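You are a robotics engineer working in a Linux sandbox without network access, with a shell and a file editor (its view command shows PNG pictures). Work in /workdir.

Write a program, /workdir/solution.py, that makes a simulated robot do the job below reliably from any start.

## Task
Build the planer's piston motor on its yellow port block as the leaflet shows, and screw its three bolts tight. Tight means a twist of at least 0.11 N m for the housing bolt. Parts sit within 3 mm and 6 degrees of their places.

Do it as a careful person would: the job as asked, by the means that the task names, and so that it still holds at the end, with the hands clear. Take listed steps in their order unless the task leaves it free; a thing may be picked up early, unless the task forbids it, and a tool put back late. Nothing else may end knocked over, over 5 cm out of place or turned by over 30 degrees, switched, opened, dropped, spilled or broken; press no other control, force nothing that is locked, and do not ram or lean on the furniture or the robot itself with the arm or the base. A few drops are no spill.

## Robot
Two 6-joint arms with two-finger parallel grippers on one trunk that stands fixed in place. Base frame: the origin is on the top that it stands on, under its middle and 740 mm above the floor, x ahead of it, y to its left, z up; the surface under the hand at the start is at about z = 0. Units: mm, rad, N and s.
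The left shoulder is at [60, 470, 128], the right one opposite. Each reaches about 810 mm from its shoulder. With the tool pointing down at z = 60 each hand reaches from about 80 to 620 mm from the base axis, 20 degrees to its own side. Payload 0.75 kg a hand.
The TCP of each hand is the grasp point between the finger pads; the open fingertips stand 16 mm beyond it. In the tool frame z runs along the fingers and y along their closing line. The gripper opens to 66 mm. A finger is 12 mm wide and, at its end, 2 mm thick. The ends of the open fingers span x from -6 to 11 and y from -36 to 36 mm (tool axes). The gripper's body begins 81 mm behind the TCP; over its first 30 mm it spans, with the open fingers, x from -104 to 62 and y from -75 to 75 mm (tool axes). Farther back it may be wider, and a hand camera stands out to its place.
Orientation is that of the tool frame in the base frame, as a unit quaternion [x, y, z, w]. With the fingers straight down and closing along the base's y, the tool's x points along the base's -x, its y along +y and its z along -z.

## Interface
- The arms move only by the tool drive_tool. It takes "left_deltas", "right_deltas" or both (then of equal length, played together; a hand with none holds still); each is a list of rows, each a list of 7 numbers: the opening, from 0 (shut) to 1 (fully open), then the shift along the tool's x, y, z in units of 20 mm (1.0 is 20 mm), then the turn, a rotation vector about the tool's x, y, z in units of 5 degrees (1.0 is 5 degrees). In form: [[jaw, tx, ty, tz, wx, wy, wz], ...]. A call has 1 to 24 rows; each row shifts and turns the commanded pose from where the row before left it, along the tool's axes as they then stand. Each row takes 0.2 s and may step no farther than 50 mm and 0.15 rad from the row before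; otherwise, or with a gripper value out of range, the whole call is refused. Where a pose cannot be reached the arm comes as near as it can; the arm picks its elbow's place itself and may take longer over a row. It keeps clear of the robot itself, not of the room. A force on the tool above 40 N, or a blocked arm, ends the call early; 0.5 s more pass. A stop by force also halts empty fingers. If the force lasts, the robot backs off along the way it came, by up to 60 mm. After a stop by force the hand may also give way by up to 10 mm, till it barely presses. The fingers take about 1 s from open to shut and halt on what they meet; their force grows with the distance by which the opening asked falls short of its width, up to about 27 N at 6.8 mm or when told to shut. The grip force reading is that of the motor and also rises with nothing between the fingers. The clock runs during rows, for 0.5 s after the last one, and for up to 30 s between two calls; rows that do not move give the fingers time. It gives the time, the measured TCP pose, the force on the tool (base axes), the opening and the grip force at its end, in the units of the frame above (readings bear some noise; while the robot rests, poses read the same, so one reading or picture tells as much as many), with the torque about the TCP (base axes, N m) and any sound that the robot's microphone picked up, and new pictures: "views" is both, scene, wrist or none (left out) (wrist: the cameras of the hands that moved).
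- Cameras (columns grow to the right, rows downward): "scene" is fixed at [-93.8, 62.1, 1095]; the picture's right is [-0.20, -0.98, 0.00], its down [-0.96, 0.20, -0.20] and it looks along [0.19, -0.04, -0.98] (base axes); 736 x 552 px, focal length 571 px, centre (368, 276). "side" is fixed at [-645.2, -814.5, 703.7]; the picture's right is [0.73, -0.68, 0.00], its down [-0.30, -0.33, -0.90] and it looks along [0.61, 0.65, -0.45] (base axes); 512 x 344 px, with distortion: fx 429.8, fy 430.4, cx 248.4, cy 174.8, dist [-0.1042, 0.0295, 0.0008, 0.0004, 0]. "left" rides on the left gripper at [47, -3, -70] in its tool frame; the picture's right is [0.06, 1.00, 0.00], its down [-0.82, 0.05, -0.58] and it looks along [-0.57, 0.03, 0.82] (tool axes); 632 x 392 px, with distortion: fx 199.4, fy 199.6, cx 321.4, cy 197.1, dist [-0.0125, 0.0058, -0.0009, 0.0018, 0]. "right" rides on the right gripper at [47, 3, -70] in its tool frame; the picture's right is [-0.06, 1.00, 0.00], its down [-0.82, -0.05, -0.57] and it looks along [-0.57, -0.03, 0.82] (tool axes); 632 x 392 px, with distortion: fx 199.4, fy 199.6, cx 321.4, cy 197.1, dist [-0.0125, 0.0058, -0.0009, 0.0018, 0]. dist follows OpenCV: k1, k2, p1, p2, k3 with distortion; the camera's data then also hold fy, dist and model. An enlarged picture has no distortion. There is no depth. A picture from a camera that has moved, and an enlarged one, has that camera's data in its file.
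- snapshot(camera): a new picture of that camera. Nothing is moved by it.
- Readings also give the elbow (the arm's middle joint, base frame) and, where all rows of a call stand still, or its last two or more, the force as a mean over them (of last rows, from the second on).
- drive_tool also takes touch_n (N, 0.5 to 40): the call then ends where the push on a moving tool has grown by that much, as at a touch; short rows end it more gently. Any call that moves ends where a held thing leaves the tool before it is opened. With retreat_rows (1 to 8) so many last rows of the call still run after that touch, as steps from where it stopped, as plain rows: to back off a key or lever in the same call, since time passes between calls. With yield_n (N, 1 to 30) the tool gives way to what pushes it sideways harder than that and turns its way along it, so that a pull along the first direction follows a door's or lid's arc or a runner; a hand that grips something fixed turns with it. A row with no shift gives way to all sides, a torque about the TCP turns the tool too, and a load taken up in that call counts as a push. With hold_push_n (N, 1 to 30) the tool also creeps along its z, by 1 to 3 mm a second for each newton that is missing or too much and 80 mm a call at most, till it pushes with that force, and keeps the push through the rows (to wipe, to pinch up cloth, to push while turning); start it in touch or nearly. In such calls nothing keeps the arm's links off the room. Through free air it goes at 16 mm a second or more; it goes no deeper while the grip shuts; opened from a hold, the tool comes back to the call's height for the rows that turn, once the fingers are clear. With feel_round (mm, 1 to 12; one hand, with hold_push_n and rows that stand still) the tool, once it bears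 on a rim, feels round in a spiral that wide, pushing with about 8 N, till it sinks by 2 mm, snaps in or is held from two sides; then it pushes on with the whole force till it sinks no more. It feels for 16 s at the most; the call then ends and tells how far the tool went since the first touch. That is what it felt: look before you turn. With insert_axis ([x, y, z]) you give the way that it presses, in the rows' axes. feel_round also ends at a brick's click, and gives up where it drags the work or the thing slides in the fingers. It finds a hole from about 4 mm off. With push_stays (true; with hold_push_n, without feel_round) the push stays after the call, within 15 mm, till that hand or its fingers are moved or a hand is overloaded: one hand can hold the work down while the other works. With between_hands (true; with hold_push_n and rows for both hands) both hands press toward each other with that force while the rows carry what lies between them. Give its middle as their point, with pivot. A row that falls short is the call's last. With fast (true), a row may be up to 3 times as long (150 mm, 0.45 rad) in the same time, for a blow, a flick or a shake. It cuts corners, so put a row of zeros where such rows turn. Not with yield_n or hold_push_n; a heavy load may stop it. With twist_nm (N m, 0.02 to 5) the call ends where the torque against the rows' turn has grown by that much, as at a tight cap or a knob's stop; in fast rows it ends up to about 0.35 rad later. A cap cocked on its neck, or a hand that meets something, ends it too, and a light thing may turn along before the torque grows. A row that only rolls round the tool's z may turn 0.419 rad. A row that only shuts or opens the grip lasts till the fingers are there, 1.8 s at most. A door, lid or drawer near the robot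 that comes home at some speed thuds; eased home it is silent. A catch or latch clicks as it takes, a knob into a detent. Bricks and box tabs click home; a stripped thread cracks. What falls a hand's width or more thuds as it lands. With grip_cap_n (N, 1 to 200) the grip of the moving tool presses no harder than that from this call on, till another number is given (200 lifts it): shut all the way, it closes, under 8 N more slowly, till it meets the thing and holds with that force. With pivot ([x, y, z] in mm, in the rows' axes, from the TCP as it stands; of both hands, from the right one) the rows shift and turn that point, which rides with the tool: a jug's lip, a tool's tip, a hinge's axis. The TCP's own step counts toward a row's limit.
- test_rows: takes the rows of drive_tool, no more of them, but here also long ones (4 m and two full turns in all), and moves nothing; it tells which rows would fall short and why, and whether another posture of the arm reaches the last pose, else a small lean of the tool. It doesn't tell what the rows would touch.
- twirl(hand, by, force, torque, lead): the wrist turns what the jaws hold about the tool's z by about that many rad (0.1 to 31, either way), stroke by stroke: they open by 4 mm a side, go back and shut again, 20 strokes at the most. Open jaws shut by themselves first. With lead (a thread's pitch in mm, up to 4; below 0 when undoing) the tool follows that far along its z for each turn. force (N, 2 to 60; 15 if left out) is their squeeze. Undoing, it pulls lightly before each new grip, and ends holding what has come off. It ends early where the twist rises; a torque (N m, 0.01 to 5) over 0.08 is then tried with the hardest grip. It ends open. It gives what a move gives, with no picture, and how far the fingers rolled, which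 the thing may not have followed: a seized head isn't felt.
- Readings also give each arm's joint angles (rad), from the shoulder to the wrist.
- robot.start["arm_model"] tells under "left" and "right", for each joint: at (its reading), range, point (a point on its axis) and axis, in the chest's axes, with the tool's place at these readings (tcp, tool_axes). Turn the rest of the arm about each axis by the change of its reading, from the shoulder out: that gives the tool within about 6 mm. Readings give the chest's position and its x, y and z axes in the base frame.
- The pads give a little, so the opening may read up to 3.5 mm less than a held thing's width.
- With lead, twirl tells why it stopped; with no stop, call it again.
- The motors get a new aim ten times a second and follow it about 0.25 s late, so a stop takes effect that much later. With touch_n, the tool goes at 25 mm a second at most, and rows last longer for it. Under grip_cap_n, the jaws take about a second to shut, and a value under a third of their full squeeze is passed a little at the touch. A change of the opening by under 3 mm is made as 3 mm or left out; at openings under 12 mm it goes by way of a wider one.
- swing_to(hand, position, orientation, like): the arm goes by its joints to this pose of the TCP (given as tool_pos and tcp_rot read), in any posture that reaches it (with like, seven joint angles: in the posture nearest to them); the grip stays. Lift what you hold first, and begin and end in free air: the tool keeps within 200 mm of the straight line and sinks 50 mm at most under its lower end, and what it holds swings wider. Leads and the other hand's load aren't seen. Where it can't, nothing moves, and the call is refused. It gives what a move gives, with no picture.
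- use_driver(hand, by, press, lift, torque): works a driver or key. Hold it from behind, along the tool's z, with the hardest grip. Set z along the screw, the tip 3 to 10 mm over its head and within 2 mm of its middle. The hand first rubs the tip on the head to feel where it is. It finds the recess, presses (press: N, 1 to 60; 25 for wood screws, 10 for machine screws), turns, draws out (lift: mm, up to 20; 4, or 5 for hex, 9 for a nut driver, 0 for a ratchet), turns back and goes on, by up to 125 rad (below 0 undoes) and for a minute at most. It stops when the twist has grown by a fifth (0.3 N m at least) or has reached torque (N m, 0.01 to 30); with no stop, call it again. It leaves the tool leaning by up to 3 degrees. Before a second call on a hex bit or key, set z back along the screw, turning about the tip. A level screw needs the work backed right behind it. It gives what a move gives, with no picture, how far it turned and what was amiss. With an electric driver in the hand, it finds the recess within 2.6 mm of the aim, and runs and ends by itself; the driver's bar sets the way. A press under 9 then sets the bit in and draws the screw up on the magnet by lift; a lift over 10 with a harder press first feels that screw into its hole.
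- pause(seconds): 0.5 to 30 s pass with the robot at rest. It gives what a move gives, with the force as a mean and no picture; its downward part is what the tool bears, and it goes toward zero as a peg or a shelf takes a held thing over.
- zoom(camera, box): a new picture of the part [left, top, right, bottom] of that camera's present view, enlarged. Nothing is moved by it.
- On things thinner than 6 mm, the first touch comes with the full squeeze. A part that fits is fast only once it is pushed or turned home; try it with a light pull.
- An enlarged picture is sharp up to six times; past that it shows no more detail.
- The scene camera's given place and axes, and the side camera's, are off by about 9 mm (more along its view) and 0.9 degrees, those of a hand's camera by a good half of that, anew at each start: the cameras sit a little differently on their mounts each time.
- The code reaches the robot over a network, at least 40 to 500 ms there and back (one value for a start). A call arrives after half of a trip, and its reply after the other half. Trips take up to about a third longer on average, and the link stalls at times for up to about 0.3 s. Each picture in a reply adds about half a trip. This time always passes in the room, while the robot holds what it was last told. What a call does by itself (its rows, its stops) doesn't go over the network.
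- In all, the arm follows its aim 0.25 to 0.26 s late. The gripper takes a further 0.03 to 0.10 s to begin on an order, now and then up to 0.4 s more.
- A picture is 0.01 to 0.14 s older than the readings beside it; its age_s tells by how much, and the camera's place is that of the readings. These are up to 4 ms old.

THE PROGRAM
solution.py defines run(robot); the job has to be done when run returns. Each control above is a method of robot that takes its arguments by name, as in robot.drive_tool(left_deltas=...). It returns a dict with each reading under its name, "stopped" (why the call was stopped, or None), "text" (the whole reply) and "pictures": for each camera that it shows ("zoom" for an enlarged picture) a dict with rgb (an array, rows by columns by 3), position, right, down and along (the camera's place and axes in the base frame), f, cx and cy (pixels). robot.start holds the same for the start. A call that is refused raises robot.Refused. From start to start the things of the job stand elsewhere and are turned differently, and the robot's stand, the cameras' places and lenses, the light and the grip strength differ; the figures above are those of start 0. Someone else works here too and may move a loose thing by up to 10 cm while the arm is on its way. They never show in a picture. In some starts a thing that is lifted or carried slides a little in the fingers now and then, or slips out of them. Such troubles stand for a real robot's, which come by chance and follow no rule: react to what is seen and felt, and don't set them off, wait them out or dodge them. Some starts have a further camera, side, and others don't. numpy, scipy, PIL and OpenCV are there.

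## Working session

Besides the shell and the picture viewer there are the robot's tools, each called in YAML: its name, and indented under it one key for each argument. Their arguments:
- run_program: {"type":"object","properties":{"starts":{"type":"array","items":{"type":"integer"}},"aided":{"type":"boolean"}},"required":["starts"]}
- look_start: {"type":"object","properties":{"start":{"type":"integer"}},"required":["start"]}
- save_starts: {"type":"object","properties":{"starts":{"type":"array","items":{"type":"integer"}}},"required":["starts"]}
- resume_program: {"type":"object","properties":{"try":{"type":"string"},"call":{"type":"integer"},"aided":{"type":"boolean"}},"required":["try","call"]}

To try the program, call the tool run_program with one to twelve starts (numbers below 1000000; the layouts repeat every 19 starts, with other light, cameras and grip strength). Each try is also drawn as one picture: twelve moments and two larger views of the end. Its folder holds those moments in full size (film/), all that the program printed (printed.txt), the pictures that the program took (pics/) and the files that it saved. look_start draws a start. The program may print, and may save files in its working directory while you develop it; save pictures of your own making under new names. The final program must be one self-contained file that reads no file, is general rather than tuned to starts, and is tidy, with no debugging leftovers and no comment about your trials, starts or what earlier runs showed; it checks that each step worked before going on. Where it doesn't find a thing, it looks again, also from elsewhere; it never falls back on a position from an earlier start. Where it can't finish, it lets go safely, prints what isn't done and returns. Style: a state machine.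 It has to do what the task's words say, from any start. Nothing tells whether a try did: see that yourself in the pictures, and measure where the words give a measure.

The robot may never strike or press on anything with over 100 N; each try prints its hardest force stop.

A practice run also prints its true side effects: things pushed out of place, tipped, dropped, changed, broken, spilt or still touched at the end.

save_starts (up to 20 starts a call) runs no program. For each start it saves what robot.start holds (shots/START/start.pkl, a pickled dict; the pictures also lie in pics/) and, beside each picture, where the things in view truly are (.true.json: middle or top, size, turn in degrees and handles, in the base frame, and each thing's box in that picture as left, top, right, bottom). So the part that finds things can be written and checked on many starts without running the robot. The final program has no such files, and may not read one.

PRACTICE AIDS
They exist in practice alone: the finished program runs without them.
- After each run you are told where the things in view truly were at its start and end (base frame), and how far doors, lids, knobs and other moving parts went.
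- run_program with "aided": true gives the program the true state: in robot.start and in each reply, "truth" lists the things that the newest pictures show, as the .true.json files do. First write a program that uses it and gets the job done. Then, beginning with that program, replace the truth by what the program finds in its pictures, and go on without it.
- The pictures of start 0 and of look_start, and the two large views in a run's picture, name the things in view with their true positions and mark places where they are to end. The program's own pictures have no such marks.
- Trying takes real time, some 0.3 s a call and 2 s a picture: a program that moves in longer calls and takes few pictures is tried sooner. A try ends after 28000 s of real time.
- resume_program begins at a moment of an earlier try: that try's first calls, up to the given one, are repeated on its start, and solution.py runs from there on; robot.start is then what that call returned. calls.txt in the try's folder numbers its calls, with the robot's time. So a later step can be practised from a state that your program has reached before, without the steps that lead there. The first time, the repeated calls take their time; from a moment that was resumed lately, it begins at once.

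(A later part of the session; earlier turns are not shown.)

```bash
cd /workdir; cat src/20_vision.py src/25_fingers.py src/30_estimate.py
```

```text
# --------------------------------------------------------------------------------------- vision

class View:
    """A picture without distortion. `mask` marks the pixels to ignore, such as those of the fingers."""

    def __init__(self, picture):
        self.rgb = picture["rgb"]
        self.f = picture["f"]
        self.centre = np.array([picture["cx"], picture["cy"]]) - 0.5
        axes = np.array([picture["right"], picture["down"], picture["along"]], float).T
        self.given = pose(picture["position"], Rotation.from_matrix(axes).as_matrix())
        self.image = cv2.GaussianBlur(32 * np.sqrt(self.rgb.astype(np.float32) + 16), (0, 0), 0.8)
        self.lightness = 2 * np.log(np.median(self.image[::8, ::8, 1]))
        self.mask = np.zeros(self.rgb.shape[:2], np.uint8)

    def project(self, points):
        """Pixels of points given in the camera's frame."""
        return self.f * points[..., :2] / np.maximum(points[..., 2:], 1.0) + self.centre

    def shows(self, pixels, border=3):
        height, width = self.mask.shape
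        u, v = np.round(pixels).astype(int).T
        inside = (u >= border) & (u < width - border) & (v >= border) & (v < height - border)
        inside[inside] = self.mask[v[inside], u[inside]] == 0
        return inside

    def sample(self, image, pixels):
        u, v = (np.ascontiguousarray(pixels[..., i], np.float32) for i in (0, 1))
        return cv2.remap(image, u, v, cv2.INTER_LINEAR, borderMode=cv2.BORDER_REPLICATE)

    def tints(self, pixels):
        """How much warmer than wood the colour is, and how much lighter than most of the picture."""
        red, green, blue = np.moveaxis(2 * np.log(self.sample(self.image, pixels)), -1, 0)
        return np.dstack([np.clip(red - blue - 0.35, -0.3, 0.55), np.clip(green - self.lightness, -0.8, 0.1)])

    def normals(self, points, tangents):
        """Pixels of edge points, and the edges' normals in the picture."""
        pixels = self.project(points)
        step = self.project(points + 0.01 * tangents) - pixels
        step /= np.linalg.norm(step, axis=1, keepdims=True) + 1e-12
        return pixels, np.c_[step[:, 1], -step[:, 0]]

    def crossings(self, pixels, normals, reach):
        """Offsets and strengths (0 to 1) of the picture's edges that cross the given normals."""
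        offsets = np.arange(-reach - 2, reach + 3, dtype=float)
        along = np.c_[-normals[:, 1], normals[:, 0]]
        line = pixels[:, None] + offsets[:, None] * normals[:, None]
        left, middle, right = (self.sample(self.image, line + k * along[:, None]) for k in (-1.2, 0, 1.2))
        smooth = (left + middle + right) / 3
        slope = np.linalg.norm(smooth[:, 2:] - smooth[:, :-2], axis=2) / 2
        askew = np.linalg.norm(right - left, axis=2)[:, 2:-2] / 2.4
        before, here, after = slope[:, :-2], slope[:, 1:-1], slope[:, 2:]
        peak = (here > before) & (here >= after)
        shift = np.where(peak, 0.5 * (before - after) / np.minimum(before - 2 * here + after, -1e-6), 0)
        clear = np.maximum(here - 1.5 * askew, 0)
        return offsets[2:-2] + shift, np.where(peak, clear ** 2 / (clear ** 2 + 12.0 ** 2), 0)


def visible_edges(view, shape, T, others=()):
    """The shape's edge points that the view shows, with their directions, in the camera's frame.

    T is its pose in that frame. `others` lists what may hide it, as (shape, pose less T's position).
    """
    points, tangents = shape.contours(inv(T)[:3, 3])
    points, tangents = apply(T, points), tangents @ T[:3, :3].T
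    keep = np.flatnonzero((points[:, 2] > 10) & view.shows(view.project(points)))
    screens = [(screen, pose(T[:3, 3]) @ place, -1.0) for screen, place in others]
    for screen, place, slack in screens + [(shape, T, 0.12)]:
        back = inv(place)
        keep = keep[~screen.hides(apply(back, points[keep]), back[:3, 3], slack)]
    return points[keep], tangents[keep]


class Fit:
    """A pose in the camera's frame, and what the picture tells of it.

    `support` (0 to 1) is how well the picture bears it out at `count` edge points; `merit` is that
    less a toll for straying from where it was expected.
    """

    def __init__(self, T, count=0, support=0.0, merit=0.0, information=np.zeros((6, 6))):
        self.T, self.count, self.support, self.merit, self.information = T, count, support, merit, information


def pixel_jacobian(view, points, normals, origin):
    """How edge points move along their normals under a twist about `origin`."""
    scale = view.f / points[:, 2:]
    pull = scale * np.c_[normals, -(normals * points[:, :2]).sum(axis=1) / points[:, 2]]
    return np.c_[pull, np.cross(points - origin, pull)]


def fit_edges(view, shape, T, prior, doubt, others, blur):
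    """Refines a pose T whose edges may be off by `blur` pixels. `doubt` is the prior's covariance."""
    stiffness = np.linalg.inv(doubt)
    for stage, sigma in enumerate([s for s in (8, 5, 3, 2, 1.4) if s <= blur] + [1.0, 0.8]):
        if stage % 2 == 0:
            points, tangents = visible_edges(view, shape, T, others)
            if len(points) < 12:
                return Fit(prior)
            local, local_tangents = apply(inv(T), points), tangents @ T[:3, :3]
        anchors, normals = view.normals(apply(T, local), local_tangents @ T[:3, :3].T)
        offsets, strengths = view.crossings(anchors, normals, int(2.5 * sigma + 2))
        for _ in range(6):
            points = apply(T, local)
            gaps = offsets - ((view.project(points) - anchors) * normals).sum(axis=1)[:, None]
            votes = strengths * np.exp(-0.5 * (gaps / sigma) ** 2)
            total = votes.sum(axis=1)
            pulls = (votes * gaps).sum(axis=1) / (total + 1e-9)
            weights = total / (total + 0.25) / (6 * sigma ** 2)
            J = pixel_jacobian(view, points, normals, T[:3, 3])
            information = J.T @ (J * weights[:, None])
            T = moved(T, np.linalg.solve(information + stiffness,
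                                         J.T @ (weights * pulls) + stiffness @ twist_between(T, prior)))
    support, stray = votes.max(axis=1).mean(), twist_between(prior, T)
    return Fit(T, len(points), support, support - 0.004 * stray @ stiffness @ stray, information)


def shift_search(view, points, tangents, reach):
    """The turn about the camera, by up to `reach` pixels, that lays edge points best on the picture's edges."""
    pixels, normals = view.normals(points, tangents)
    scale = min(1.0, 24 / reach)
    reach = int(np.ceil(reach * scale))
    field = edge_field(cv2.resize(view.image, None, fx=scale, fy=scale, interpolation=cv2.INTER_AREA))
    field = cv2.copyMakeBorder(field, *[reach + 1] * 4, cv2.BORDER_CONSTANT, value=0)
    u, v = np.round((pixels + 0.5) * scale - 0.5).astype(int).T + 1
    template = np.zeros((np.ptp(v) + 1, np.ptp(u) + 1, 2), np.float32)
    np.add.at(template, (v - v.min(), u - u.min()), doubled(normals))
    window = field[v.min():v.max() + 2 * reach + 1, u.min():u.max() + 2 * reach + 1]
    shift = (np.array(cv2.minMaxLoc(cv2.matchTemplate(window, template, cv2.TM_CCORR))[3]) - reach) / scale
    middle = pixels.mean(axis=0) - view.centre
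    a, b = (np.r_[p, view.f] / np.linalg.norm(np.r_[p, view.f]) for p in (middle, middle + shift))
    return rot(np.cross(a, b))


def locate(view, shape, prior, doubt, others=()):
    """Fits a shape that is expected at `prior`, searching as widely as the covariance `doubt` asks."""
    points, tangents = visible_edges(view, shape, prior, others)
    if len(points) < 12:
        return Fit(prior)
    J = pixel_jacobian(view, points, view.normals(points, tangents)[1], prior[:3, 3])
    blur = np.sqrt(((J @ doubt) * J).sum(axis=1).max())
    axis = prior[:3, 2]
    swing = min(2 * np.sqrt(axis @ doubt[3:, 3:] @ axis), shape.period / 2)
    count = int(swing * shape.radius / 3 + 0.5)
    fits = []
    for yaw in np.arange(-count, count + 1) * swing / (count + 0.5):
        T = prior @ upright(yaw=yaw)
        fits.append(fit_edges(view, shape, T, prior, doubt, others, min(blur + 1, 3)))
        points, tangents = visible_edges(view, shape, T, others)
        if blur > 3 and len(points) >= 12:
            turn = shift_search(view, points, tangents, 2.5 * blur)
            T = pose(turn @ T[:3, 3], (turn if blur > 25 else np.eye(3)) @ T[:3, :3])
            fits.append(fit_edges(view, shape, T, prior, doubt, others, 2 + blur / 4))
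    return max(fits, key=lambda fit: fit.merit)


def tint_pattern(shape, eye):
    """Points on a rod and beside it, as seen from the eye, with weights for their tints."""
    side, points, weights = np.cross(UP, eye) / np.hypot(*eye[:2]), [], []
    for z0, z1, on, beside, tint in TINTS[shape][1]:
        for offsets, sign in (([on, 0.6 * on], 1), ([beside, beside + 2], -1)):
            patch = [UP * z + side * y for z in np.arange(z0, z1, 2) for y in np.r_[offsets, np.negative(offsets)]]
            points += patch
            weights += [np.multiply(tint, sign / len(patch))] * len(patch)
    return np.array(points), np.array(weights)


def tint_merit(view, shape, T):
    """What the colours say for (above 0) or against a rod that is seen from the side at T."""
    points, weights = tint_pattern(shape, inv(T)[:3, 3])
    pixels = view.project(apply(T, points))
    return (weights * view.tints(pixels[None])[0])[view.shows(pixels)].sum() - TINTS[shape][0]


def doubled(directions):
    """Directions as vectors at twice their angle, so that opposite ones are alike."""
    x, y = directions[..., 0], directions[..., 1]
    return np.stack([x * x - y * y, 2 * x * y], axis=-1)


def edge_field(image, soften=1.0):
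    """Each pixel's edge direction as a doubled vector, of length near 1 on a clear edge."""
    slopes = np.stack([cv2.Sobel(image, cv2.CV_32F, 1, 0), cv2.Sobel(image, cv2.CV_32F, 0, 1)], axis=-1) / 8
    field = doubled(slopes).sum(axis=2) / ((slopes ** 2).sum(axis=(2, 3)) + 14.0 ** 2)[..., None]
    return cv2.GaussianBlur(field.astype(np.float32), (0, 0), soften)


def attitudes(shape, floors, tilts, step):
    """Poses of a shape that rests on a floor with its middle over the origin, `step` mm apart at its ends."""
    poses = []
    for tilt in tilts:
        lever = max(shape.height * np.sin(tilt), shape.radius) / 2 if tilt else shape.radius
        for yaw in np.arange(0, (2 * np.pi if tilt else shape.period) + 1e-6, step / lever):
            T = pose(rotation=rot(UP * yaw) @ rot([0, tilt, 0])) @ pose(-shape.middle)
            poses += [raised(T, floor - shape.bottom(T)) for floor in floors]
    return poses


def flattened(shape, T, eye):
    """What a shape should look like from the eye, cast onto the nearest of a few levels.

    Gives points there, each with the weights for its edge's doubled direction and for its tints.
    """
    local = apply(inv(T), eye)
    points, tangents = shape.contours(local)
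    shown = ~shape.hides(points, local, 0.12)
    points, tangents = apply(T, points[shown]), tangents[shown] @ T[:3, :3].T
    tangents = tangents - (eye - points) / (eye - points)[:, 2:] * tangents[:, 2:]
    lengths = np.linalg.norm(tangents, axis=1, keepdims=True) + 1e-9
    weights = np.c_[-doubled(tangents / lengths) * np.minimum(lengths, 1), np.zeros((len(points), 2))]
    weights /= np.sqrt(np.minimum(lengths, 1).sum())
    if shape in RODS:
        patch, tints = tint_pattern(shape, local)
        points, weights = np.r_[points, apply(T, patch)], np.r_[weights, np.c_[0 * tints, 12 * tints]]
    rays = (eye - points) / (eye - points)[:, 2:]
    return np.round(points + rays * (np.round(points[:, 2:] / 6) * 6 - points[:, 2:]), 3), weights


def plan_search(view, camera, shape, floors, tilts, area, count):
    """The `count` places in an area (x0, y0, x1, y1) where a shape matches the picture best, as (score, pose)."""
    cell = np.clip(max(shape.radius, shape.height / 2) / 28, 1.0, 2.5)
    eye = camera[:3, 3] - np.array([area[0] + area[2], area[1] + area[3], 0]) / 2
    margin = int((max(shape.radius, shape.height / 2 * any(tilts)) + 16) / cell)
    xs, ys = (area[i] + cell * np.arange(-margin, int((area[i + 2] - area[i]) / cell) + margin + 1) for i in (0, 1))
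    grid = np.stack(np.meshgrid(xs, ys), axis=-1)
    image = cv2.GaussianBlur(view.image, (0, 0), max(0.3, 0.4 * cell * view.f / np.linalg.norm(eye)))

    @functools.lru_cache(None)
    def field(z):
        pixels = view.project(apply(inv(camera), np.dstack([grid, np.full(grid.shape[:2], z)])))
        shown = view.shows(pixels.reshape(-1, 2)).reshape(*grid.shape[:2], 1)
        return np.dstack([edge_field(view.sample(image, pixels)), view.tints(pixels)]) * shown

    poses = attitudes(shape, floors, tilts, 2 * cell)
    height, width = len(ys) - 2 * margin, len(xs) - 2 * margin
    best, owner = np.full((height, width), -1.0), 0
    for index, T in enumerate(poses):
        points, weights = flattened(shape, T, eye)
        cells, score = np.clip(np.round(points[:, :2] / cell).astype(int) + margin, 0, 2 * margin), 0
        for z in np.unique(points[:, 2]):
            u, v = cells[points[:, 2] == z].T
            template = np.zeros((np.ptp(v) + 1, np.ptp(u) + 1, 4), np.float32)
            np.add.at(template, (v - v.min(), u - u.min()), weights[points[:, 2] == z])
            window = field(z)[v.min():v.max() + height, u.min():u.max() + width]
            score = score + cv2.matchTemplate(window, template, cv2.TM_CCORR)
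        best, owner = np.maximum(best, score), np.where(score > best, index, owner)
    places = []
    for _ in range(count):
        v, u = np.unravel_index(best.argmax(), best.shape)
        places.append((best[v, u], pose((xs[u + margin], ys[v + margin], 0)) @ poses[owner[v, u]]))
        cv2.circle(best, (int(u), int(v)), int(15 / cell), -1.0, -1)
    return places


class Fingers:
    """The edges of a gripper's two fingers at one opening, in the tool frame."""

    period, radius = 0.0, 40.0
    NEAR, FAR, OUTER = np.array([[0.194, 0.105, -1], [-0.353, 0.098, -1], [0.198, 0.453, -1]])

    def __init__(self, width):
        near, far = np.array([7.8, width / 2 - 0.05, TIP]), np.array([-2.25, width / 2 - 0.05, TIP])
        outer = near + [0, 1.55, 0]
        lines = [(near, far, 24), (near, outer, 3), (near, near + 45 * self.NEAR, 30),
                 (far, far + 45 * self.FAR, 45), (outer, outer + 45 * self.OUTER, 45)]
        points = np.vstack([np.linspace(a, b, 2 * count + 1)[1::2] for a, b, count in lines])
        tangents = np.vstack([np.tile((b - a) / np.linalg.norm(b - a), (count, 1)) for a, b, count in lines])
        knuckle, root = outer + 58 * self.OUTER, far + 78 * self.FAR
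        cover = np.array([far, near, outer, knuckle, knuckle + [0, 90, 0], root + [0, 90, 0], root])
        mirror = np.array([1, -1, 1])
        self.points, self.tangents = np.r_[points, points * mirror], np.r_[tangents, tangents * mirror]
        self.covers = [cover, cover * mirror]

    def contours(self, eye):
        return self.points, self.tangents

    def hides(self, points, eye, slack):
        return np.zeros(len(points), bool)

    def mask(self, view, mount):
        """Marks the fingers in a view from the camera at `mount`."""
        for cover in self.covers:
            corners = np.round(view.project(apply(inv(mount), cover))).astype(np.int32)
            cv2.fillPoly(view.mask, [corners], 1)
            cv2.polylines(view.mask, [corners], True, 1, int(3 + view.f / 60))


# ------------------------------------------------------------------------------------- estimate

class Thing:
    """A part or a fixture. It rests at `place`, maybe in a `rack`, or is carried by the arm `holder`."""

    def __init__(self, shape, rack=None):
        self.shape, self.rack, self.place, self.holder = shape, rack, None, None

    @property
    def pose(self):
        return self.holder.tool() @ self.holder.grip if self.holder else self.place

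    def nudge(self, twist):
        self.place = moved(self.place, twist)

    def source(self):
        """The member whose unknowns set the thing's pose, and how the pose changes with them."""
        if self.holder:
            return self.holder, self.holder.riding(self.holder.grip)[1]
        return self, np.eye(6)

    @property
    def middle(self):
        return apply(self.pose, self.shape.middle)

    def corners(self, margin=0.0):
        return self.shape.box(self.pose, margin)


class SceneCamera:
    name = "scene"

    def __init__(self, robot, estimate):
        self.lens = View(robot.start["pictures"]["scene"])
        self.pose = self.lens.given
        estimate.reset(self, spread(self.pose, [7, 7, 14, 0.012, 0.012, 0.012]))

    def nudge(self, twist):
        self.pose = moved(self.pose, twist)

    def as_camera(self):
        """The camera's pose, and how that changes with its six unknowns."""
        return self.pose, np.eye(6)


class Estimate:
    """A Kalman filter over six unknowns of each member: a pose, or an arm's joint offsets."""

    def __init__(self):
        self.members, self.P = [], np.zeros((0, 0))

    def span(self, member):
        if member not in self.members:
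            self.members.append(member)
            self.P = np.pad(self.P, (0, 6))
        first = 6 * self.members.index(member)
        return slice(first, first + 6)

    def loosen(self, member, covariance):
        span = self.span(member)
        self.P[span, span] += covariance

    def reset(self, member, covariance):
        span = self.span(member)
        self.P[span], self.P[:, span] = 0, 0
        self.P[span, span] = covariance

    def sighting(self, eye, thing):
        """The pose in which a camera should see a thing, its covariance and its derivative."""
        camera, camera_jacobian = eye.as_camera()
        axes = np.kron(np.eye(2), camera[:3, :3].T)
        H = np.zeros((6, len(self.P)))
        member, jacobian = thing.source()
        H[:, self.span(member)] = axes @ jacobian
        H[:, self.span(eye)] = -axes @ carried(thing.pose[:3, 3] - camera[:3, 3]) @ camera_jacobian
        T = inv(camera) @ thing.pose
        distance = np.linalg.norm(T[:3, 3])
        noise = np.diag(np.r_[[0.0007 * distance] * 3, [0.15 / thing.shape.radius] * 3] ** 2)
        noise[:3, :3] += 0.003 ** 2 * np.outer(T[:3, 3], T[:3, 3])
        return T, H @ self.P @ H.T + noise, H

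    def update(self, eye, thing, fit):
        T, doubt, H = self.sighting(eye, thing)
        stiffness = np.linalg.inv(doubt)
        gain = self.P @ H.T @ stiffness
        self.P = self.P - gain @ (doubt - np.linalg.inv(stiffness + fit.information)) @ gain.T
        self.P = (self.P + self.P.T) / 2
        for member, step in zip(self.members, (gain @ twist_between(T, fit.T)).reshape(-1, 6)):
            member.nudge(step)
            self.loosen(member, np.diag((0.03 * step) ** 2))
```

```bash
cd /workdir; cat src/40_arm.py
```

```text
# ------------------------------------------------------------------------------------------ arms

JOINTS = [0, 1, 3, 4, 5, 6]
STIFFNESS = np.array([100, 240, 220, 30, 40, 10]) * 1000.0


class Chain:
    """The kinematics of an arm's six joints in the base frame."""

    def __init__(self, start, side):
        model = start["arm_model"][side]
        chest = pose(start["chest position"], np.array(start["chest axes"]).T)
        axes = np.array(model["axis"])[JOINTS] @ chest[:3, :3].T
        self.axes = axes / np.linalg.norm(axes, axis=1, keepdims=True)
        self.points = apply(chest, np.array(model["point"])[JOINTS])
        self.zero = np.array(model["at"])[JOINTS]
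        self.low, self.high = np.array(model["range"])[JOINTS].T
        self.tool = chest @ pose(model["tcp"], Rotation.from_matrix(np.array(model["tool_axes"]).T).as_matrix())

    def forward(self, joints):
        """The tool's pose and its twist for a unit turn of each joint."""
        T, axes, points = np.eye(4), [], []
        for axis, point, angle in zip(self.axes, self.points, joints - self.zero):
            axes.append(T[:3, :3] @ axis)
            points.append(apply(T, point))
            R = rot(axis * angle)
            T = T @ pose(point - R @ point, R)
        T = T @ self.tool
        return T, np.c_[np.cross(axes, T[:3, 3] - points), axes].T

    def inverse(self, target, joints):
        for _ in range(60):
            T, J = self.forward(joints)
            step = np.linalg.solve(J, twist_between(T, target))
            if np.abs(step).max() < 1e-6 and joints[2] > 0.15:
                return np.r_[joints[:5], wrap(joints[5])]
            joints = joints + step * min(1.0, 0.2 / np.abs(step).max())
        raise Trouble("a pose is out of reach")


class Friction:
    """A joint rests anywhere within `play` of its aim plus `sag`. Both grow with the arm's reach.

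    Each joint has four terms: sag, play and their growth. They are learnt while the arm moves.
    """

    TERMS = np.array([[0, 20, 5, 0, 1, 0], [2.5, 17.5, 7.5, 2.5, 3, 3], [0, 5.5, 0, 0, 0, 0], [0, 3.1, 0, 0, 0, 0]]).T / 1000
    SPREADS = np.array([[2, 7, 4, 2, 3, 2], [1, 4, 2, 1, 1, 1], [0.5, 2, 1, 0.5, 0.5, 0.5], [0, 1, 0.5, 0, 0, 0]]).T / 1000
    DRIFT = np.array([0.4, 1, 0.8, 0.5, 0.7, 0.4]) / 1000
    NOISE = np.array([1.5, 3, 4, 2.5, 3.5, 2.5]) / 1000

    def __init__(self):
        self.terms, self.P = self.TERMS.copy(), np.array([np.diag(row ** 2) for row in self.SPREADS])

    def band(self, reach):
        """The joints' sag and play."""
        sag, play = (self.terms[:, :2] + self.terms[:, 2:] * (reach - 400) / 100).T
        return sag, np.maximum(play, 0.001)

    def learn(self, reach, heading, miss):
        for joint in np.flatnonzero(heading):
            self.P[joint, 0, 0] += self.DRIFT[joint] ** 2 + (0.15 * miss[joint]) ** 2
            self.P[joint, 1, 1] += (0.05 * miss[joint]) ** 2
            slope = np.kron([1, (reach - 400) / 100], [1, -heading[joint]])
            shared = self.P[joint] @ slope
            gain = shared / (slope @ shared + self.NOISE[joint] ** 2)
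            self.terms[joint] += gain * np.clip(miss[joint], -4 * self.NOISE[joint], 4 * self.NOISE[joint])
            self.P[joint] -= np.outer(gain, shared)
        self.terms = np.clip(self.terms, self.TERMS - 5 * self.SPREADS, self.TERMS + 5 * self.SPREADS)


class Arm:
    """An arm with its gripper and camera.

    `joints` are the joint readings, `offsets` what the true angles differ from them, and `aim`
    what the motors were last told. The arm is `adrift` while that aim is not known exactly.
    """

    def __init__(self, robot, side, estimate):
        self.robot, self.name, self.estimate = robot, side, estimate
        self.chain = Chain(robot.start, side)
        self.offsets = np.zeros(6)
        self.friction = Friction()
        self.joints = self.aim = np.array(robot.start[side + "_joint angles"])[JOINTS]
        self.adrift, self.jaw = True, 1.0
        self.load, self.grip, self.held_width = None, None, 0.0
        self.lens = View(robot.start["pictures"][side])
        self.mount = inv(self.chain.tool) @ self.lens.given
        estimate.reset(self, np.eye(6) * 0.035 ** 2)
        self.take_reading(robot.start)

    def nudge(self, step):
        self.offsets = self.offsets + step

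    def tool(self, joints=None):
        """Where the tool truly is, at the present readings or at the given ones."""
        return self.chain.forward((self.joints if joints is None else joints) + self.offsets)[0]

    def riding(self, T):
        """The pose of a frame that is fixed to the tool, and how it changes with the joints."""
        tool, J = self.chain.forward(self.joints + self.offsets)
        return tool @ T, carried(tool[:3, :3] @ T[:3, 3]) @ J

    def as_camera(self):
        return self.riding(self.mount)

    def take_reading(self, reply):
        """Merges the coarse joint readings with the finer reading of the tool's position."""
        coarse = np.array(reply[self.name + "_joint angles"])[JOINTS]
        T, J = self.chain.forward(coarse)
        gap = reply[self.name + "_tool_pos"] - T[:3, 3]
        joints = coarse + J[:3].T @ np.linalg.solve(J[:3] @ J[:3].T + np.eye(3) * 120.0 ** 2, gap)
        change = (np.square(joints - self.joints) * [1, 1, 1, 1, 1, 0.1]).sum()
        self.estimate.loosen(self, np.eye(6) * (0.0003 ** 2 + 0.008 ** 2 * change / (1 + 1.5 * change)))
        self.joints, self.width = joints, reply[self.name + "_grip_width"]
        self.twist = reply[self.name + "_ft_torque"][2]

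    def rows(self, aims, longest=1.0):
        """The rows that lead through a list of joint aims. Each is at most `longest` times the usual limit."""
        rows, here = [], self.chain.forward(self.aim)[0]
        for aim in aims:
            twist = twist_between(here, self.chain.forward(aim)[0])
            count = int(max(np.linalg.norm(twist[:3]) / 48, np.linalg.norm(twist[3:]) / 0.14) / longest) + 1
            for _ in range(count):
                step = twist.reshape(2, 3) @ here[:3, :3] / count
                rows.append([self.jaw, *(step[0] / 20).tolist(), *(step[1] / (5 * DEG)).tolist()])
                here = moved(here, twist / count)
        return rows

    def drive(self, aims):
        """Plays a list of joint aims. Raises Trouble where the robot stops the move."""
        stop = self.play(self.rows(aims), aims[-1])
        if stop:
            raise Trouble(stop)

    def play(self, rows, aim, **options):
        """Sends rows that end at `aim`. Tells why the robot stopped them, if it did."""
        for first in range(0, len(rows), 24):
            reply = self.robot.drive_tool(**{self.name + "_deltas": rows[first:first + 24]}, **options)
            self.take_reading(reply)
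            if reply["stopped"]:
                self.aim, self.adrift = self.joints, True
                return reply["stopped"]
        self.aim = aim
        return None

    def roll(self, angle, pace, **options):
        """Turns the last joint alone, `pace` rad a row. Tells why the robot stopped it, if it did."""
        count = int(abs(angle) / pace) + 1
        rows = [[self.jaw, 0, 0, 0, 0, 0, angle / count / (5 * DEG)]] * count
        return self.play(rows, self.aim + angle * np.eye(6)[5], **options)

    def reach(self, joints):
        return np.linalg.norm(self.chain.forward(joints)[0][:2, 3] - self.chain.points[0, :2])

    def band(self, joints):
        """The joints' sag and play in a posture, with the load's weight."""
        sag, play = self.friction.band(self.reach(joints))
        give = -self.chain.forward(joints)[1][2] * (WEIGHTS.get(self.load.shape, 0) if self.load else 0) / STIFFNESS
        return sag + give, play + 0.3 * np.abs(give)

    def follow(self, path, free=True):
        """Leads the joints along a path of readings, then eases the aims so that nothing creeps on."""
        heading = np.sign(path[-1] - self.joints) * (np.abs(path[-1] - self.joints) > 2e-4)
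        moving, aims, here = heading != 0, [], self.joints
        for joints in path:
            sag, play = self.band(joints)
            heading = np.where(moving & (np.abs(joints - here) > 2e-4), np.sign(joints - here), heading)
            if not aims:
                aims.append(np.where(moving, here - sag + 0.8 * heading * play, self.aim))
            aims.append(np.where(moving, joints - sag + heading * play, self.aim))
            here = joints
        self.drive(aims + [aims[-1]] * 2 + [aims[-1] - heading * play])
        if free and not self.adrift:
            self.friction.learn(self.reach(here), heading, self.joints - here)
            self.adrift = np.linalg.norm(self.tool()[:3, 3] - self.tool(here)[:3, 3]) > 12

    def joints_for(self, target):
        return self.chain.inverse(target, self.joints + self.offsets) - self.offsets

    def strain(self, target):
        """How awkward the posture at a tool pose is. It is very great where the arm cannot take it."""
        try:
            joints = self.joints_for(target)
        except (Trouble, np.linalg.LinAlgError):
            return 1e6
        margins = np.r_[joints - self.chain.low, self.chain.high - joints, joints[2] - 0.2, joints[4] - 0.35]
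        return 2 * (joints[3] ** 2 + joints[5] ** 2) + 1000 * (np.minimum(margins - 0.3, 0) ** 2).sum()

    def clears_body(self, target):
        """Whether the tool can come down to a pose without the arm meeting the robot's own body."""
        above = self.joints_for(raised(target, 150))
        aims = [*np.linspace(self.aim, above, 7)[1:], self.joints_for(raised(target, -3))]
        return "robot's body" not in self.robot.test_rows(**{self.name + "_deltas": self.rows(aims, 20)})["text"]

    def line(self, start, goal, pace):
        """A path of readings that takes the tool straight from `start` to `goal`, `pace` mm a row."""
        ends = [self.chain.forward(joints)[0][:3, 3] for joints in (start, goal)]
        count = int(max(np.linalg.norm(ends[1] - ends[0]) / pace, np.abs(goal - start).max() / 0.11)) + 1
        path = []
        for share in np.arange(1, count + 1) / count:
            joints = start + share * (goal - start)
            T = pose(ends[0] + share * (ends[1] - ends[0]), self.chain.forward(joints)[0][:3, :3])
            path.append(self.chain.inverse(T, joints))
        return path

    def move(self, *targets, pace=35.0, free=True):
        path = [self.joints]
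        for target in targets:
            path += self.line(path[-1], self.chain.inverse(target, path[-1] + self.offsets) - self.offsets, pace)
        self.follow(path[1:], free)

    def lower(self, target, pace, stage):
        """Goes down in stages. Short ones keep the hand from pressing hard on what it may meet."""
        drop = abs(self.tool()[2, 3] - target[2, 3])
        for height in np.linspace(drop, 0, int(drop / stage) + 2)[1:]:
            self.move(raised(target, height), pace=pace)
            if self.tool()[2, 3] > target[2, 3] + height + 9:
                raise Trouble("the hand is held up")

    def trim(self, target, point, slack):
        """Takes out a small error with as few joints as will do, since the large ones stick most.

        `slack` is what may remain: the shifts of `point` (in the tool frame), then the tool's turns.
        """
        tool, J = self.chain.forward(self.joints + self.offsets)
        scale = carried(tool[:3, :3] @ point) / np.array(slack)[:, None]
        error, J = scale @ twist_between(tool, target), scale @ J
        if np.abs(error).max() < 1:
            return True
        for joints in ([3, 4, 5], [0, 3, 4, 5], [2, 3, 4, 5], [1, 3, 4, 5], [0, 2, 3, 4, 5], list(range(6))):
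            step = np.zeros(6)
            step[joints] = np.linalg.lstsq(J[:, joints], error, rcond=None)[0]
            if np.abs(error - J @ step).max() < 0.7:
                break
        self.follow([self.joints + step * (np.abs(J * step).max(axis=0) > 0.3)])
        return False

    def steer(self, target, point, slack):
        if not any(self.trim(target, point, slack) for _ in range(7)):
            if np.linalg.norm(apply(target, point) - apply(self.tool(), point)) > 6:
                raise Trouble("the hand does not get there")

    def push(self, force):
        """Presses with a force (base axes) on what the tool touches."""
        J = self.chain.forward(self.joints + self.offsets)[1]
        give = J[:3].T @ force / STIFFNESS
        sag, play = self.band(self.joints)
        self.drive([self.joints - sag + give + np.clip(give / 0.004, -1, 1) * play] * 3)

    def relax(self):
        self.drive([self.joints - self.band(self.joints)[0]])

    def settle(self):
        """Swings a little way up. Steps add up their errors; a swing leaves the robot's own aim known again."""
        joints = self.joints_for(raised(self.tool(), 8))
        aim = joints - self.band(joints)[0]
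        T = self.chain.forward(aim)[0]
        try:
            reply = self.robot.swing_to(
                hand=self.name, position=T[:3, 3].tolist(), like=np.insert(aim, 2, 0).tolist(),
                orientation=Rotation.from_matrix(T[:3, :3]).as_quat().tolist())
        except self.robot.Refused:
            return
        self.take_reading(reply)
        self.aim, self.adrift = (self.joints, True) if reply["stopped"] else (aim, False)

    def holds(self):
        """Whether the fingers still have their load between them."""
        return self.load is not None and abs(self.width - self.held_width) < 3

    def set_jaw(self, width):
        self.jaw = float(np.clip(width / OPENING, 0, 1))
        self.drive([self.aim])

    def limit_grip(self, force):
        self.play([[self.jaw, 0, 0, 0, 0, 0, 0]] * 3, self.aim, grip_cap_n=force)

    def bearing(self, point):
        """The direction from the shoulder to a point: the heading at which the wrist is not rolled."""
        dx, dy = np.asarray(point)[:2] - self.chain.points[0, :2]
        return np.arctan2(dy, dx)
```

```bash
cd /workdir; cat src/50_sight.py
```

```text
# ---------------------------------------------------------------------------------------- sight

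SEEN = 0.25
LOW = 38.0


class Sight:
    """Takes pictures and keeps the estimate of where the things and the hands are."""

    def __init__(self, robot):
        self.robot, self.estimate, self.things = robot, Estimate(), []
        self.scene = SceneCamera(robot, self.estimate)
        self.arms = [Arm(robot, side, self.estimate) for side in ("left", "right")]

    def picture(self, eye, points=None, most=3.5):
        """A new view, enlarged as far as still shows all the points."""
        size = np.array(eye.lens.mask.shape[::-1], float)
        half, middle = size / 2, size / 2
        if points is not None:
            pixels = np.clip(eye.lens.project(apply(inv(eye.as_camera()[0]), points)), 0, size)
            half = half * max((np.ptp(pixels, axis=0) / size).max(), 1 / most)
            middle = np.clip((pixels.min(axis=0) + pixels.max(axis=0)) / 2, half, size - half)
        box = np.round(np.r_[middle - half, middle + half]).astype(int).tolist()
        view = View(self.robot.zoom(camera=eye.name, box=box)["pictures"]["zoom"])
        if eye is not self.scene:
            Fingers(eye.width).mask(view, eye.mount)
        return view

    def calibrate(self, arm):
        """Finds where the hand's camera sits, from the edges of the fingers. Tells whether it did."""
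        view, fingers, nominal = self.picture(arm), Fingers(arm.width), inv(arm.mount)
        view.mask[:] = 0
        lever = carried(nominal[:3, 3])
        doubt = lever @ np.diag(np.square([4, 4, 5, 0.007, 0.007, 0.007])) @ lever.T
        fits = []
        for depth in np.arange(-12, 13, 3):
            T = pose((0, 0, depth)) @ nominal
            T[:3, 3] = shift_search(view, *visible_edges(view, fingers, T), 30) @ T[:3, 3]
            fits.append(fit_edges(view, fingers, T, nominal, doubt, (), 3))
        fit = max(fits, key=lambda fit: fit.support)
        if fit.support > 0.55:
            arm.mount = inv(fit.T)
        return fit.support > 0.55

    def expect(self, thing, T, shift, rise=0.3, lean=0.002, turn=0.03):
        """Notes that a thing rests near T, within about so many mm and rad."""
        thing.place, thing.holder = T, None
        lever = carried(T[:3, :3] @ -thing.shape.middle * np.sin(tilt_of(T)))
        doubt = np.diag(np.square([shift, shift, rise, 0, 0, 0])) + spread(T, [0, 0, 0, lean, lean, turn])
        self.estimate.reset(thing, lever @ doubt @ lever.T)
        if thing not in self.things:
            self.things.append(thing)

    def forget(self, *things):
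        self.things = [thing for thing in self.things if thing not in things]

    def screens(self, eye, thing):
        """What may hide part of a thing from a camera, as `visible_edges` takes it."""
        back = inv(eye.as_camera()[0])

        def cone(thing):
            middle, size = apply(back, thing.middle), np.hypot(thing.shape.radius, thing.shape.height / 2)
            return middle / np.linalg.norm(middle), np.arcsin(min(1, size / np.linalg.norm(middle)))

        def overlaps(a, b):
            return np.arccos(np.clip(a[0] @ b[0], -1, 1)) < a[1] + b[1]
        frame = pose(rotation=back[:3, :3]) @ pose(-thing.pose[:3, 3])
        return [(other.shape, frame @ other.pose) for other in self.things
                if other is not thing and overlaps(cone(other), cone(thing))]

    def match(self, eye, view, thing):
        T, doubt, _ = self.estimate.sighting(eye, thing)
        fit = locate(view, thing.shape, T, doubt, self.screens(eye, thing))
        if thing.shape in RODS and is_fallen(thing.pose):
            fit.merit += tint_merit(view, thing.shape, fit.T)
        return fit

    def observe(self, eye, view, thing):
        """Fits a thing in a view and takes the fit into the estimate. Tells whether it was seen."""
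        fit = self.match(eye, view, thing)
        if fit.merit > SEEN:
            self.estimate.update(eye, thing, fit)
        return fit.merit > SEEN

    def look(self, arm, things, focus=(), margin=10.0):
        """One picture from a hand: checks its load and places the things. Gives those that it shows."""
        focus = list(focus) + ([arm.load] if arm.load else [])
        view = self.picture(arm, np.vstack([thing.corners(margin) for thing in focus]))
        if arm.load:
            self.check_grip(arm, view)
        return [thing for thing in things if self.observe(arm, view, thing)]

    def spot(self, arm, thing, margin, marks=()):
        """Places a thing that has to be in view, with the help of the marks round it."""
        if thing not in self.look(arm, [*marks, thing], [thing], margin):
            raise Trouble("the %s is not where it should be" % thing.shape.name)

    def check_swing(self, arm, pivot):
        """Finds how far a rod has swung in the fingers about a point in the tool frame."""
        shape, fits = arm.load.shape, []
        view = self.picture(arm, apply(arm.tool(), [(x, y, 15 + z) for x, z in ring(shape.height, 12) for y in (-20, 20)
                                                    if z > -1]))
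        hanging = pose(pivot, rot([0, np.pi - np.arctan2(arm.grip[0, 2], arm.grip[2, 2]), 0])) @ pose(-pivot) @ arm.grip
        for angle in np.arange(-60, 61, 8) * DEG:
            grip = pose(pivot, rot([0, angle, 0])) @ pose(-pivot) @ hanging
            axes = np.kron(np.eye(2), arm.mount[:3, :3].T) @ carried(grip[:3, 3] - pivot)
            doubt = axes @ np.diag(np.square([1.5, 0.5, 1.5, 0.008, 0.06, 0.06])) @ axes.T
            fits.append(locate(view, shape, inv(arm.mount) @ grip, doubt))
        arm.grip = arm.mount @ max(fits, key=lambda fit: fit.merit * min(1, fit.count / 120)).T

    def check_grip(self, arm, view):
        """Measures how the load sits in the fingers, where it may have slid."""
        T = inv(arm.mount) @ arm.grip
        axes = np.kron(np.eye(2), arm.mount[:3, :3].T) @ carried(arm.grip[:3, 3] - [0, 0, TIP - 4])
        screens = self.screens(arm, arm.load)
        fit, slid = (locate(view, arm.load.shape, T, axes @ np.diag(np.square(sigmas)) @ axes.T, screens)
                     for sigmas in ([1, 0.5, 1.5, 0.008, 0.02, 0.03], [3, 0.5, 4, 0.008, 0.08, 0.06]))
        if slid.support > fit.support + 0.06:
            fit = slid
        if fit.support < 0.15 or not arm.holds():
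            raise Trouble("the %s is not seen in the fingers" % arm.load.shape.name)
        arm.grip = arm.mount @ fit.T

    def tile(self, eye, area, margin):
        """A view of an area (x0, y0, x1, y1), together with that area."""
        x0, y0, x1, y1 = np.add(area, [-margin, -margin, margin, margin])
        return self.picture(eye, [(x, y, z) for x in (x0, x1) for y in (y0, y1) for z in (0, 50)], 6), area

    def find_in_scene(self, tiles, shape, floor):
        """Searches the scene camera's views, each in its own area, for an upright shape. Gives (fit, first guess)."""
        camera, found = self.scene.pose, [(Fit(None), None)]
        places = [(score, T, view) for view, area in tiles
                  for score, T in plan_search(view, camera, shape, [floor], [0], area, 8)
                  if not self.occupied(T, shape)]
        for _, T, view in sorted(places, key=lambda place: -place[0])[:4]:
            seen = inv(camera) @ T
            ray, doubt = seen[:3, 3] / np.linalg.norm(seen[:3, 3]), spread(seen, [2, 2, 2, 0.015, 0.015, 0.03])
            doubt[:3, :3] += 10 ** 2 * np.outer(ray, ray)
            fit = locate(view, shape, seen, doubt)
            if fit.support > 0.3 and self.is_kind(view, shape, fit.T):
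                found.append((fit, T))
        return max(found, key=lambda entry: entry[0].support)

    def blotted(self, arm, view, but=None):
        """The view with all masked that the known things account for: their edges, and their tall solids whole."""
        back, rest = inv(arm.as_camera()[0]), copy.copy(view)
        rest.mask = view.mask.copy()
        for thing in set(self.things) - {but}:
            T = back @ thing.pose
            points = visible_edges(view, thing.shape, T)[0]
            for pixel, depth in zip(view.project(points).astype(int).tolist(), points[:, 2]):
                cv2.circle(rest.mask, pixel, int(1.5 + 1.2 * view.f / depth), 1, -1)
            for solid in thing.shape.solids:
                skin = apply(T, solid.skin())
                if thing.pose[2, 3] + solid.top > LOW and skin[:, 2].min() > 30:
                    cv2.fillConvexPoly(rest.mask, cv2.convexHull(view.project(skin).astype(np.int32)), 1)
        return rest

    def rested(self, shape, T, eye):
        """A fallen rod's pose, slid along the line of sight until it rests on what is known to be there."""
        ray = eye - apply(T, shape.middle)
        for floor in sorted({top for _, top in self.obstacles(T[None, :3, 3]) if top < LOW} | {0}, reverse=True):
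            T = pose(ray / ray[2] * (floor - shape.bottom(T))) @ T
            if any(gaps[0] < 0 and top == floor for gaps, top in self.obstacles(apply(T, [shape.middle]))):
                break
        return T

    def trial(self, arm, view, thing, guess):
        """Fits a thing near a guess. Gives (merit, pose), with no merit where the thing cannot be."""
        camera = arm.as_camera()[0]
        if is_fallen(guess):
            guess = self.rested(thing.shape, guess, camera[:3, 3])
        self.expect(thing, guess, 3, 1.5 if is_fallen(guess) else 4, 0.1, 0.5)
        fit = self.match(arm, view, thing)
        self.forget(thing)
        T = camera @ fit.T
        possible = fit.merit > SEEN and thing.shape.bottom(T) > -8 and not self.occupied(T, thing.shape)
        return (fit.merit * min(1, fit.count / 120), T) if possible and self.is_kind(view, thing.shape, fit.T) else (0, T)

    def occupied(self, T, shape):
        """Whether a known thing is where this one would be."""
        middle, depth = apply(T, [shape.middle]), min(shape.radius, shape.height / 2)
        return any(gaps[0] < 0.3 * min(shape.radius, 30) and middle[0, 2] - depth + 3.5 < top
                   for gaps, top in self.obstacles(middle))

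    def obstacles(self, points, but=None):
        """For each solid in the room, how far the points lie beside it, and the height of its top."""
        return [(solid.gaps(apply(inv(thing.pose), points)), thing.pose[2, 3] + solid.top)
                for thing in self.things if thing is not but for solid in thing.shape.solids]

    def is_kind(self, view, shape, T):
        """Whether the view shows that shape at T, and not another part with the same round outline."""
        if shape not in DISCS:
            return True
        supports = {}
        for rival, face in DISCS.items():
            place = T @ upright(z=DISCS[shape] - face)
            supports[rival] = locate(view, rival, place, spread(place, [0.7, 0.7, 3, 0.01, 0.01, 2])).support
        return shape is next(rival for rival in DISCS if supports[rival] > 0.85 * max(supports.values()))
```

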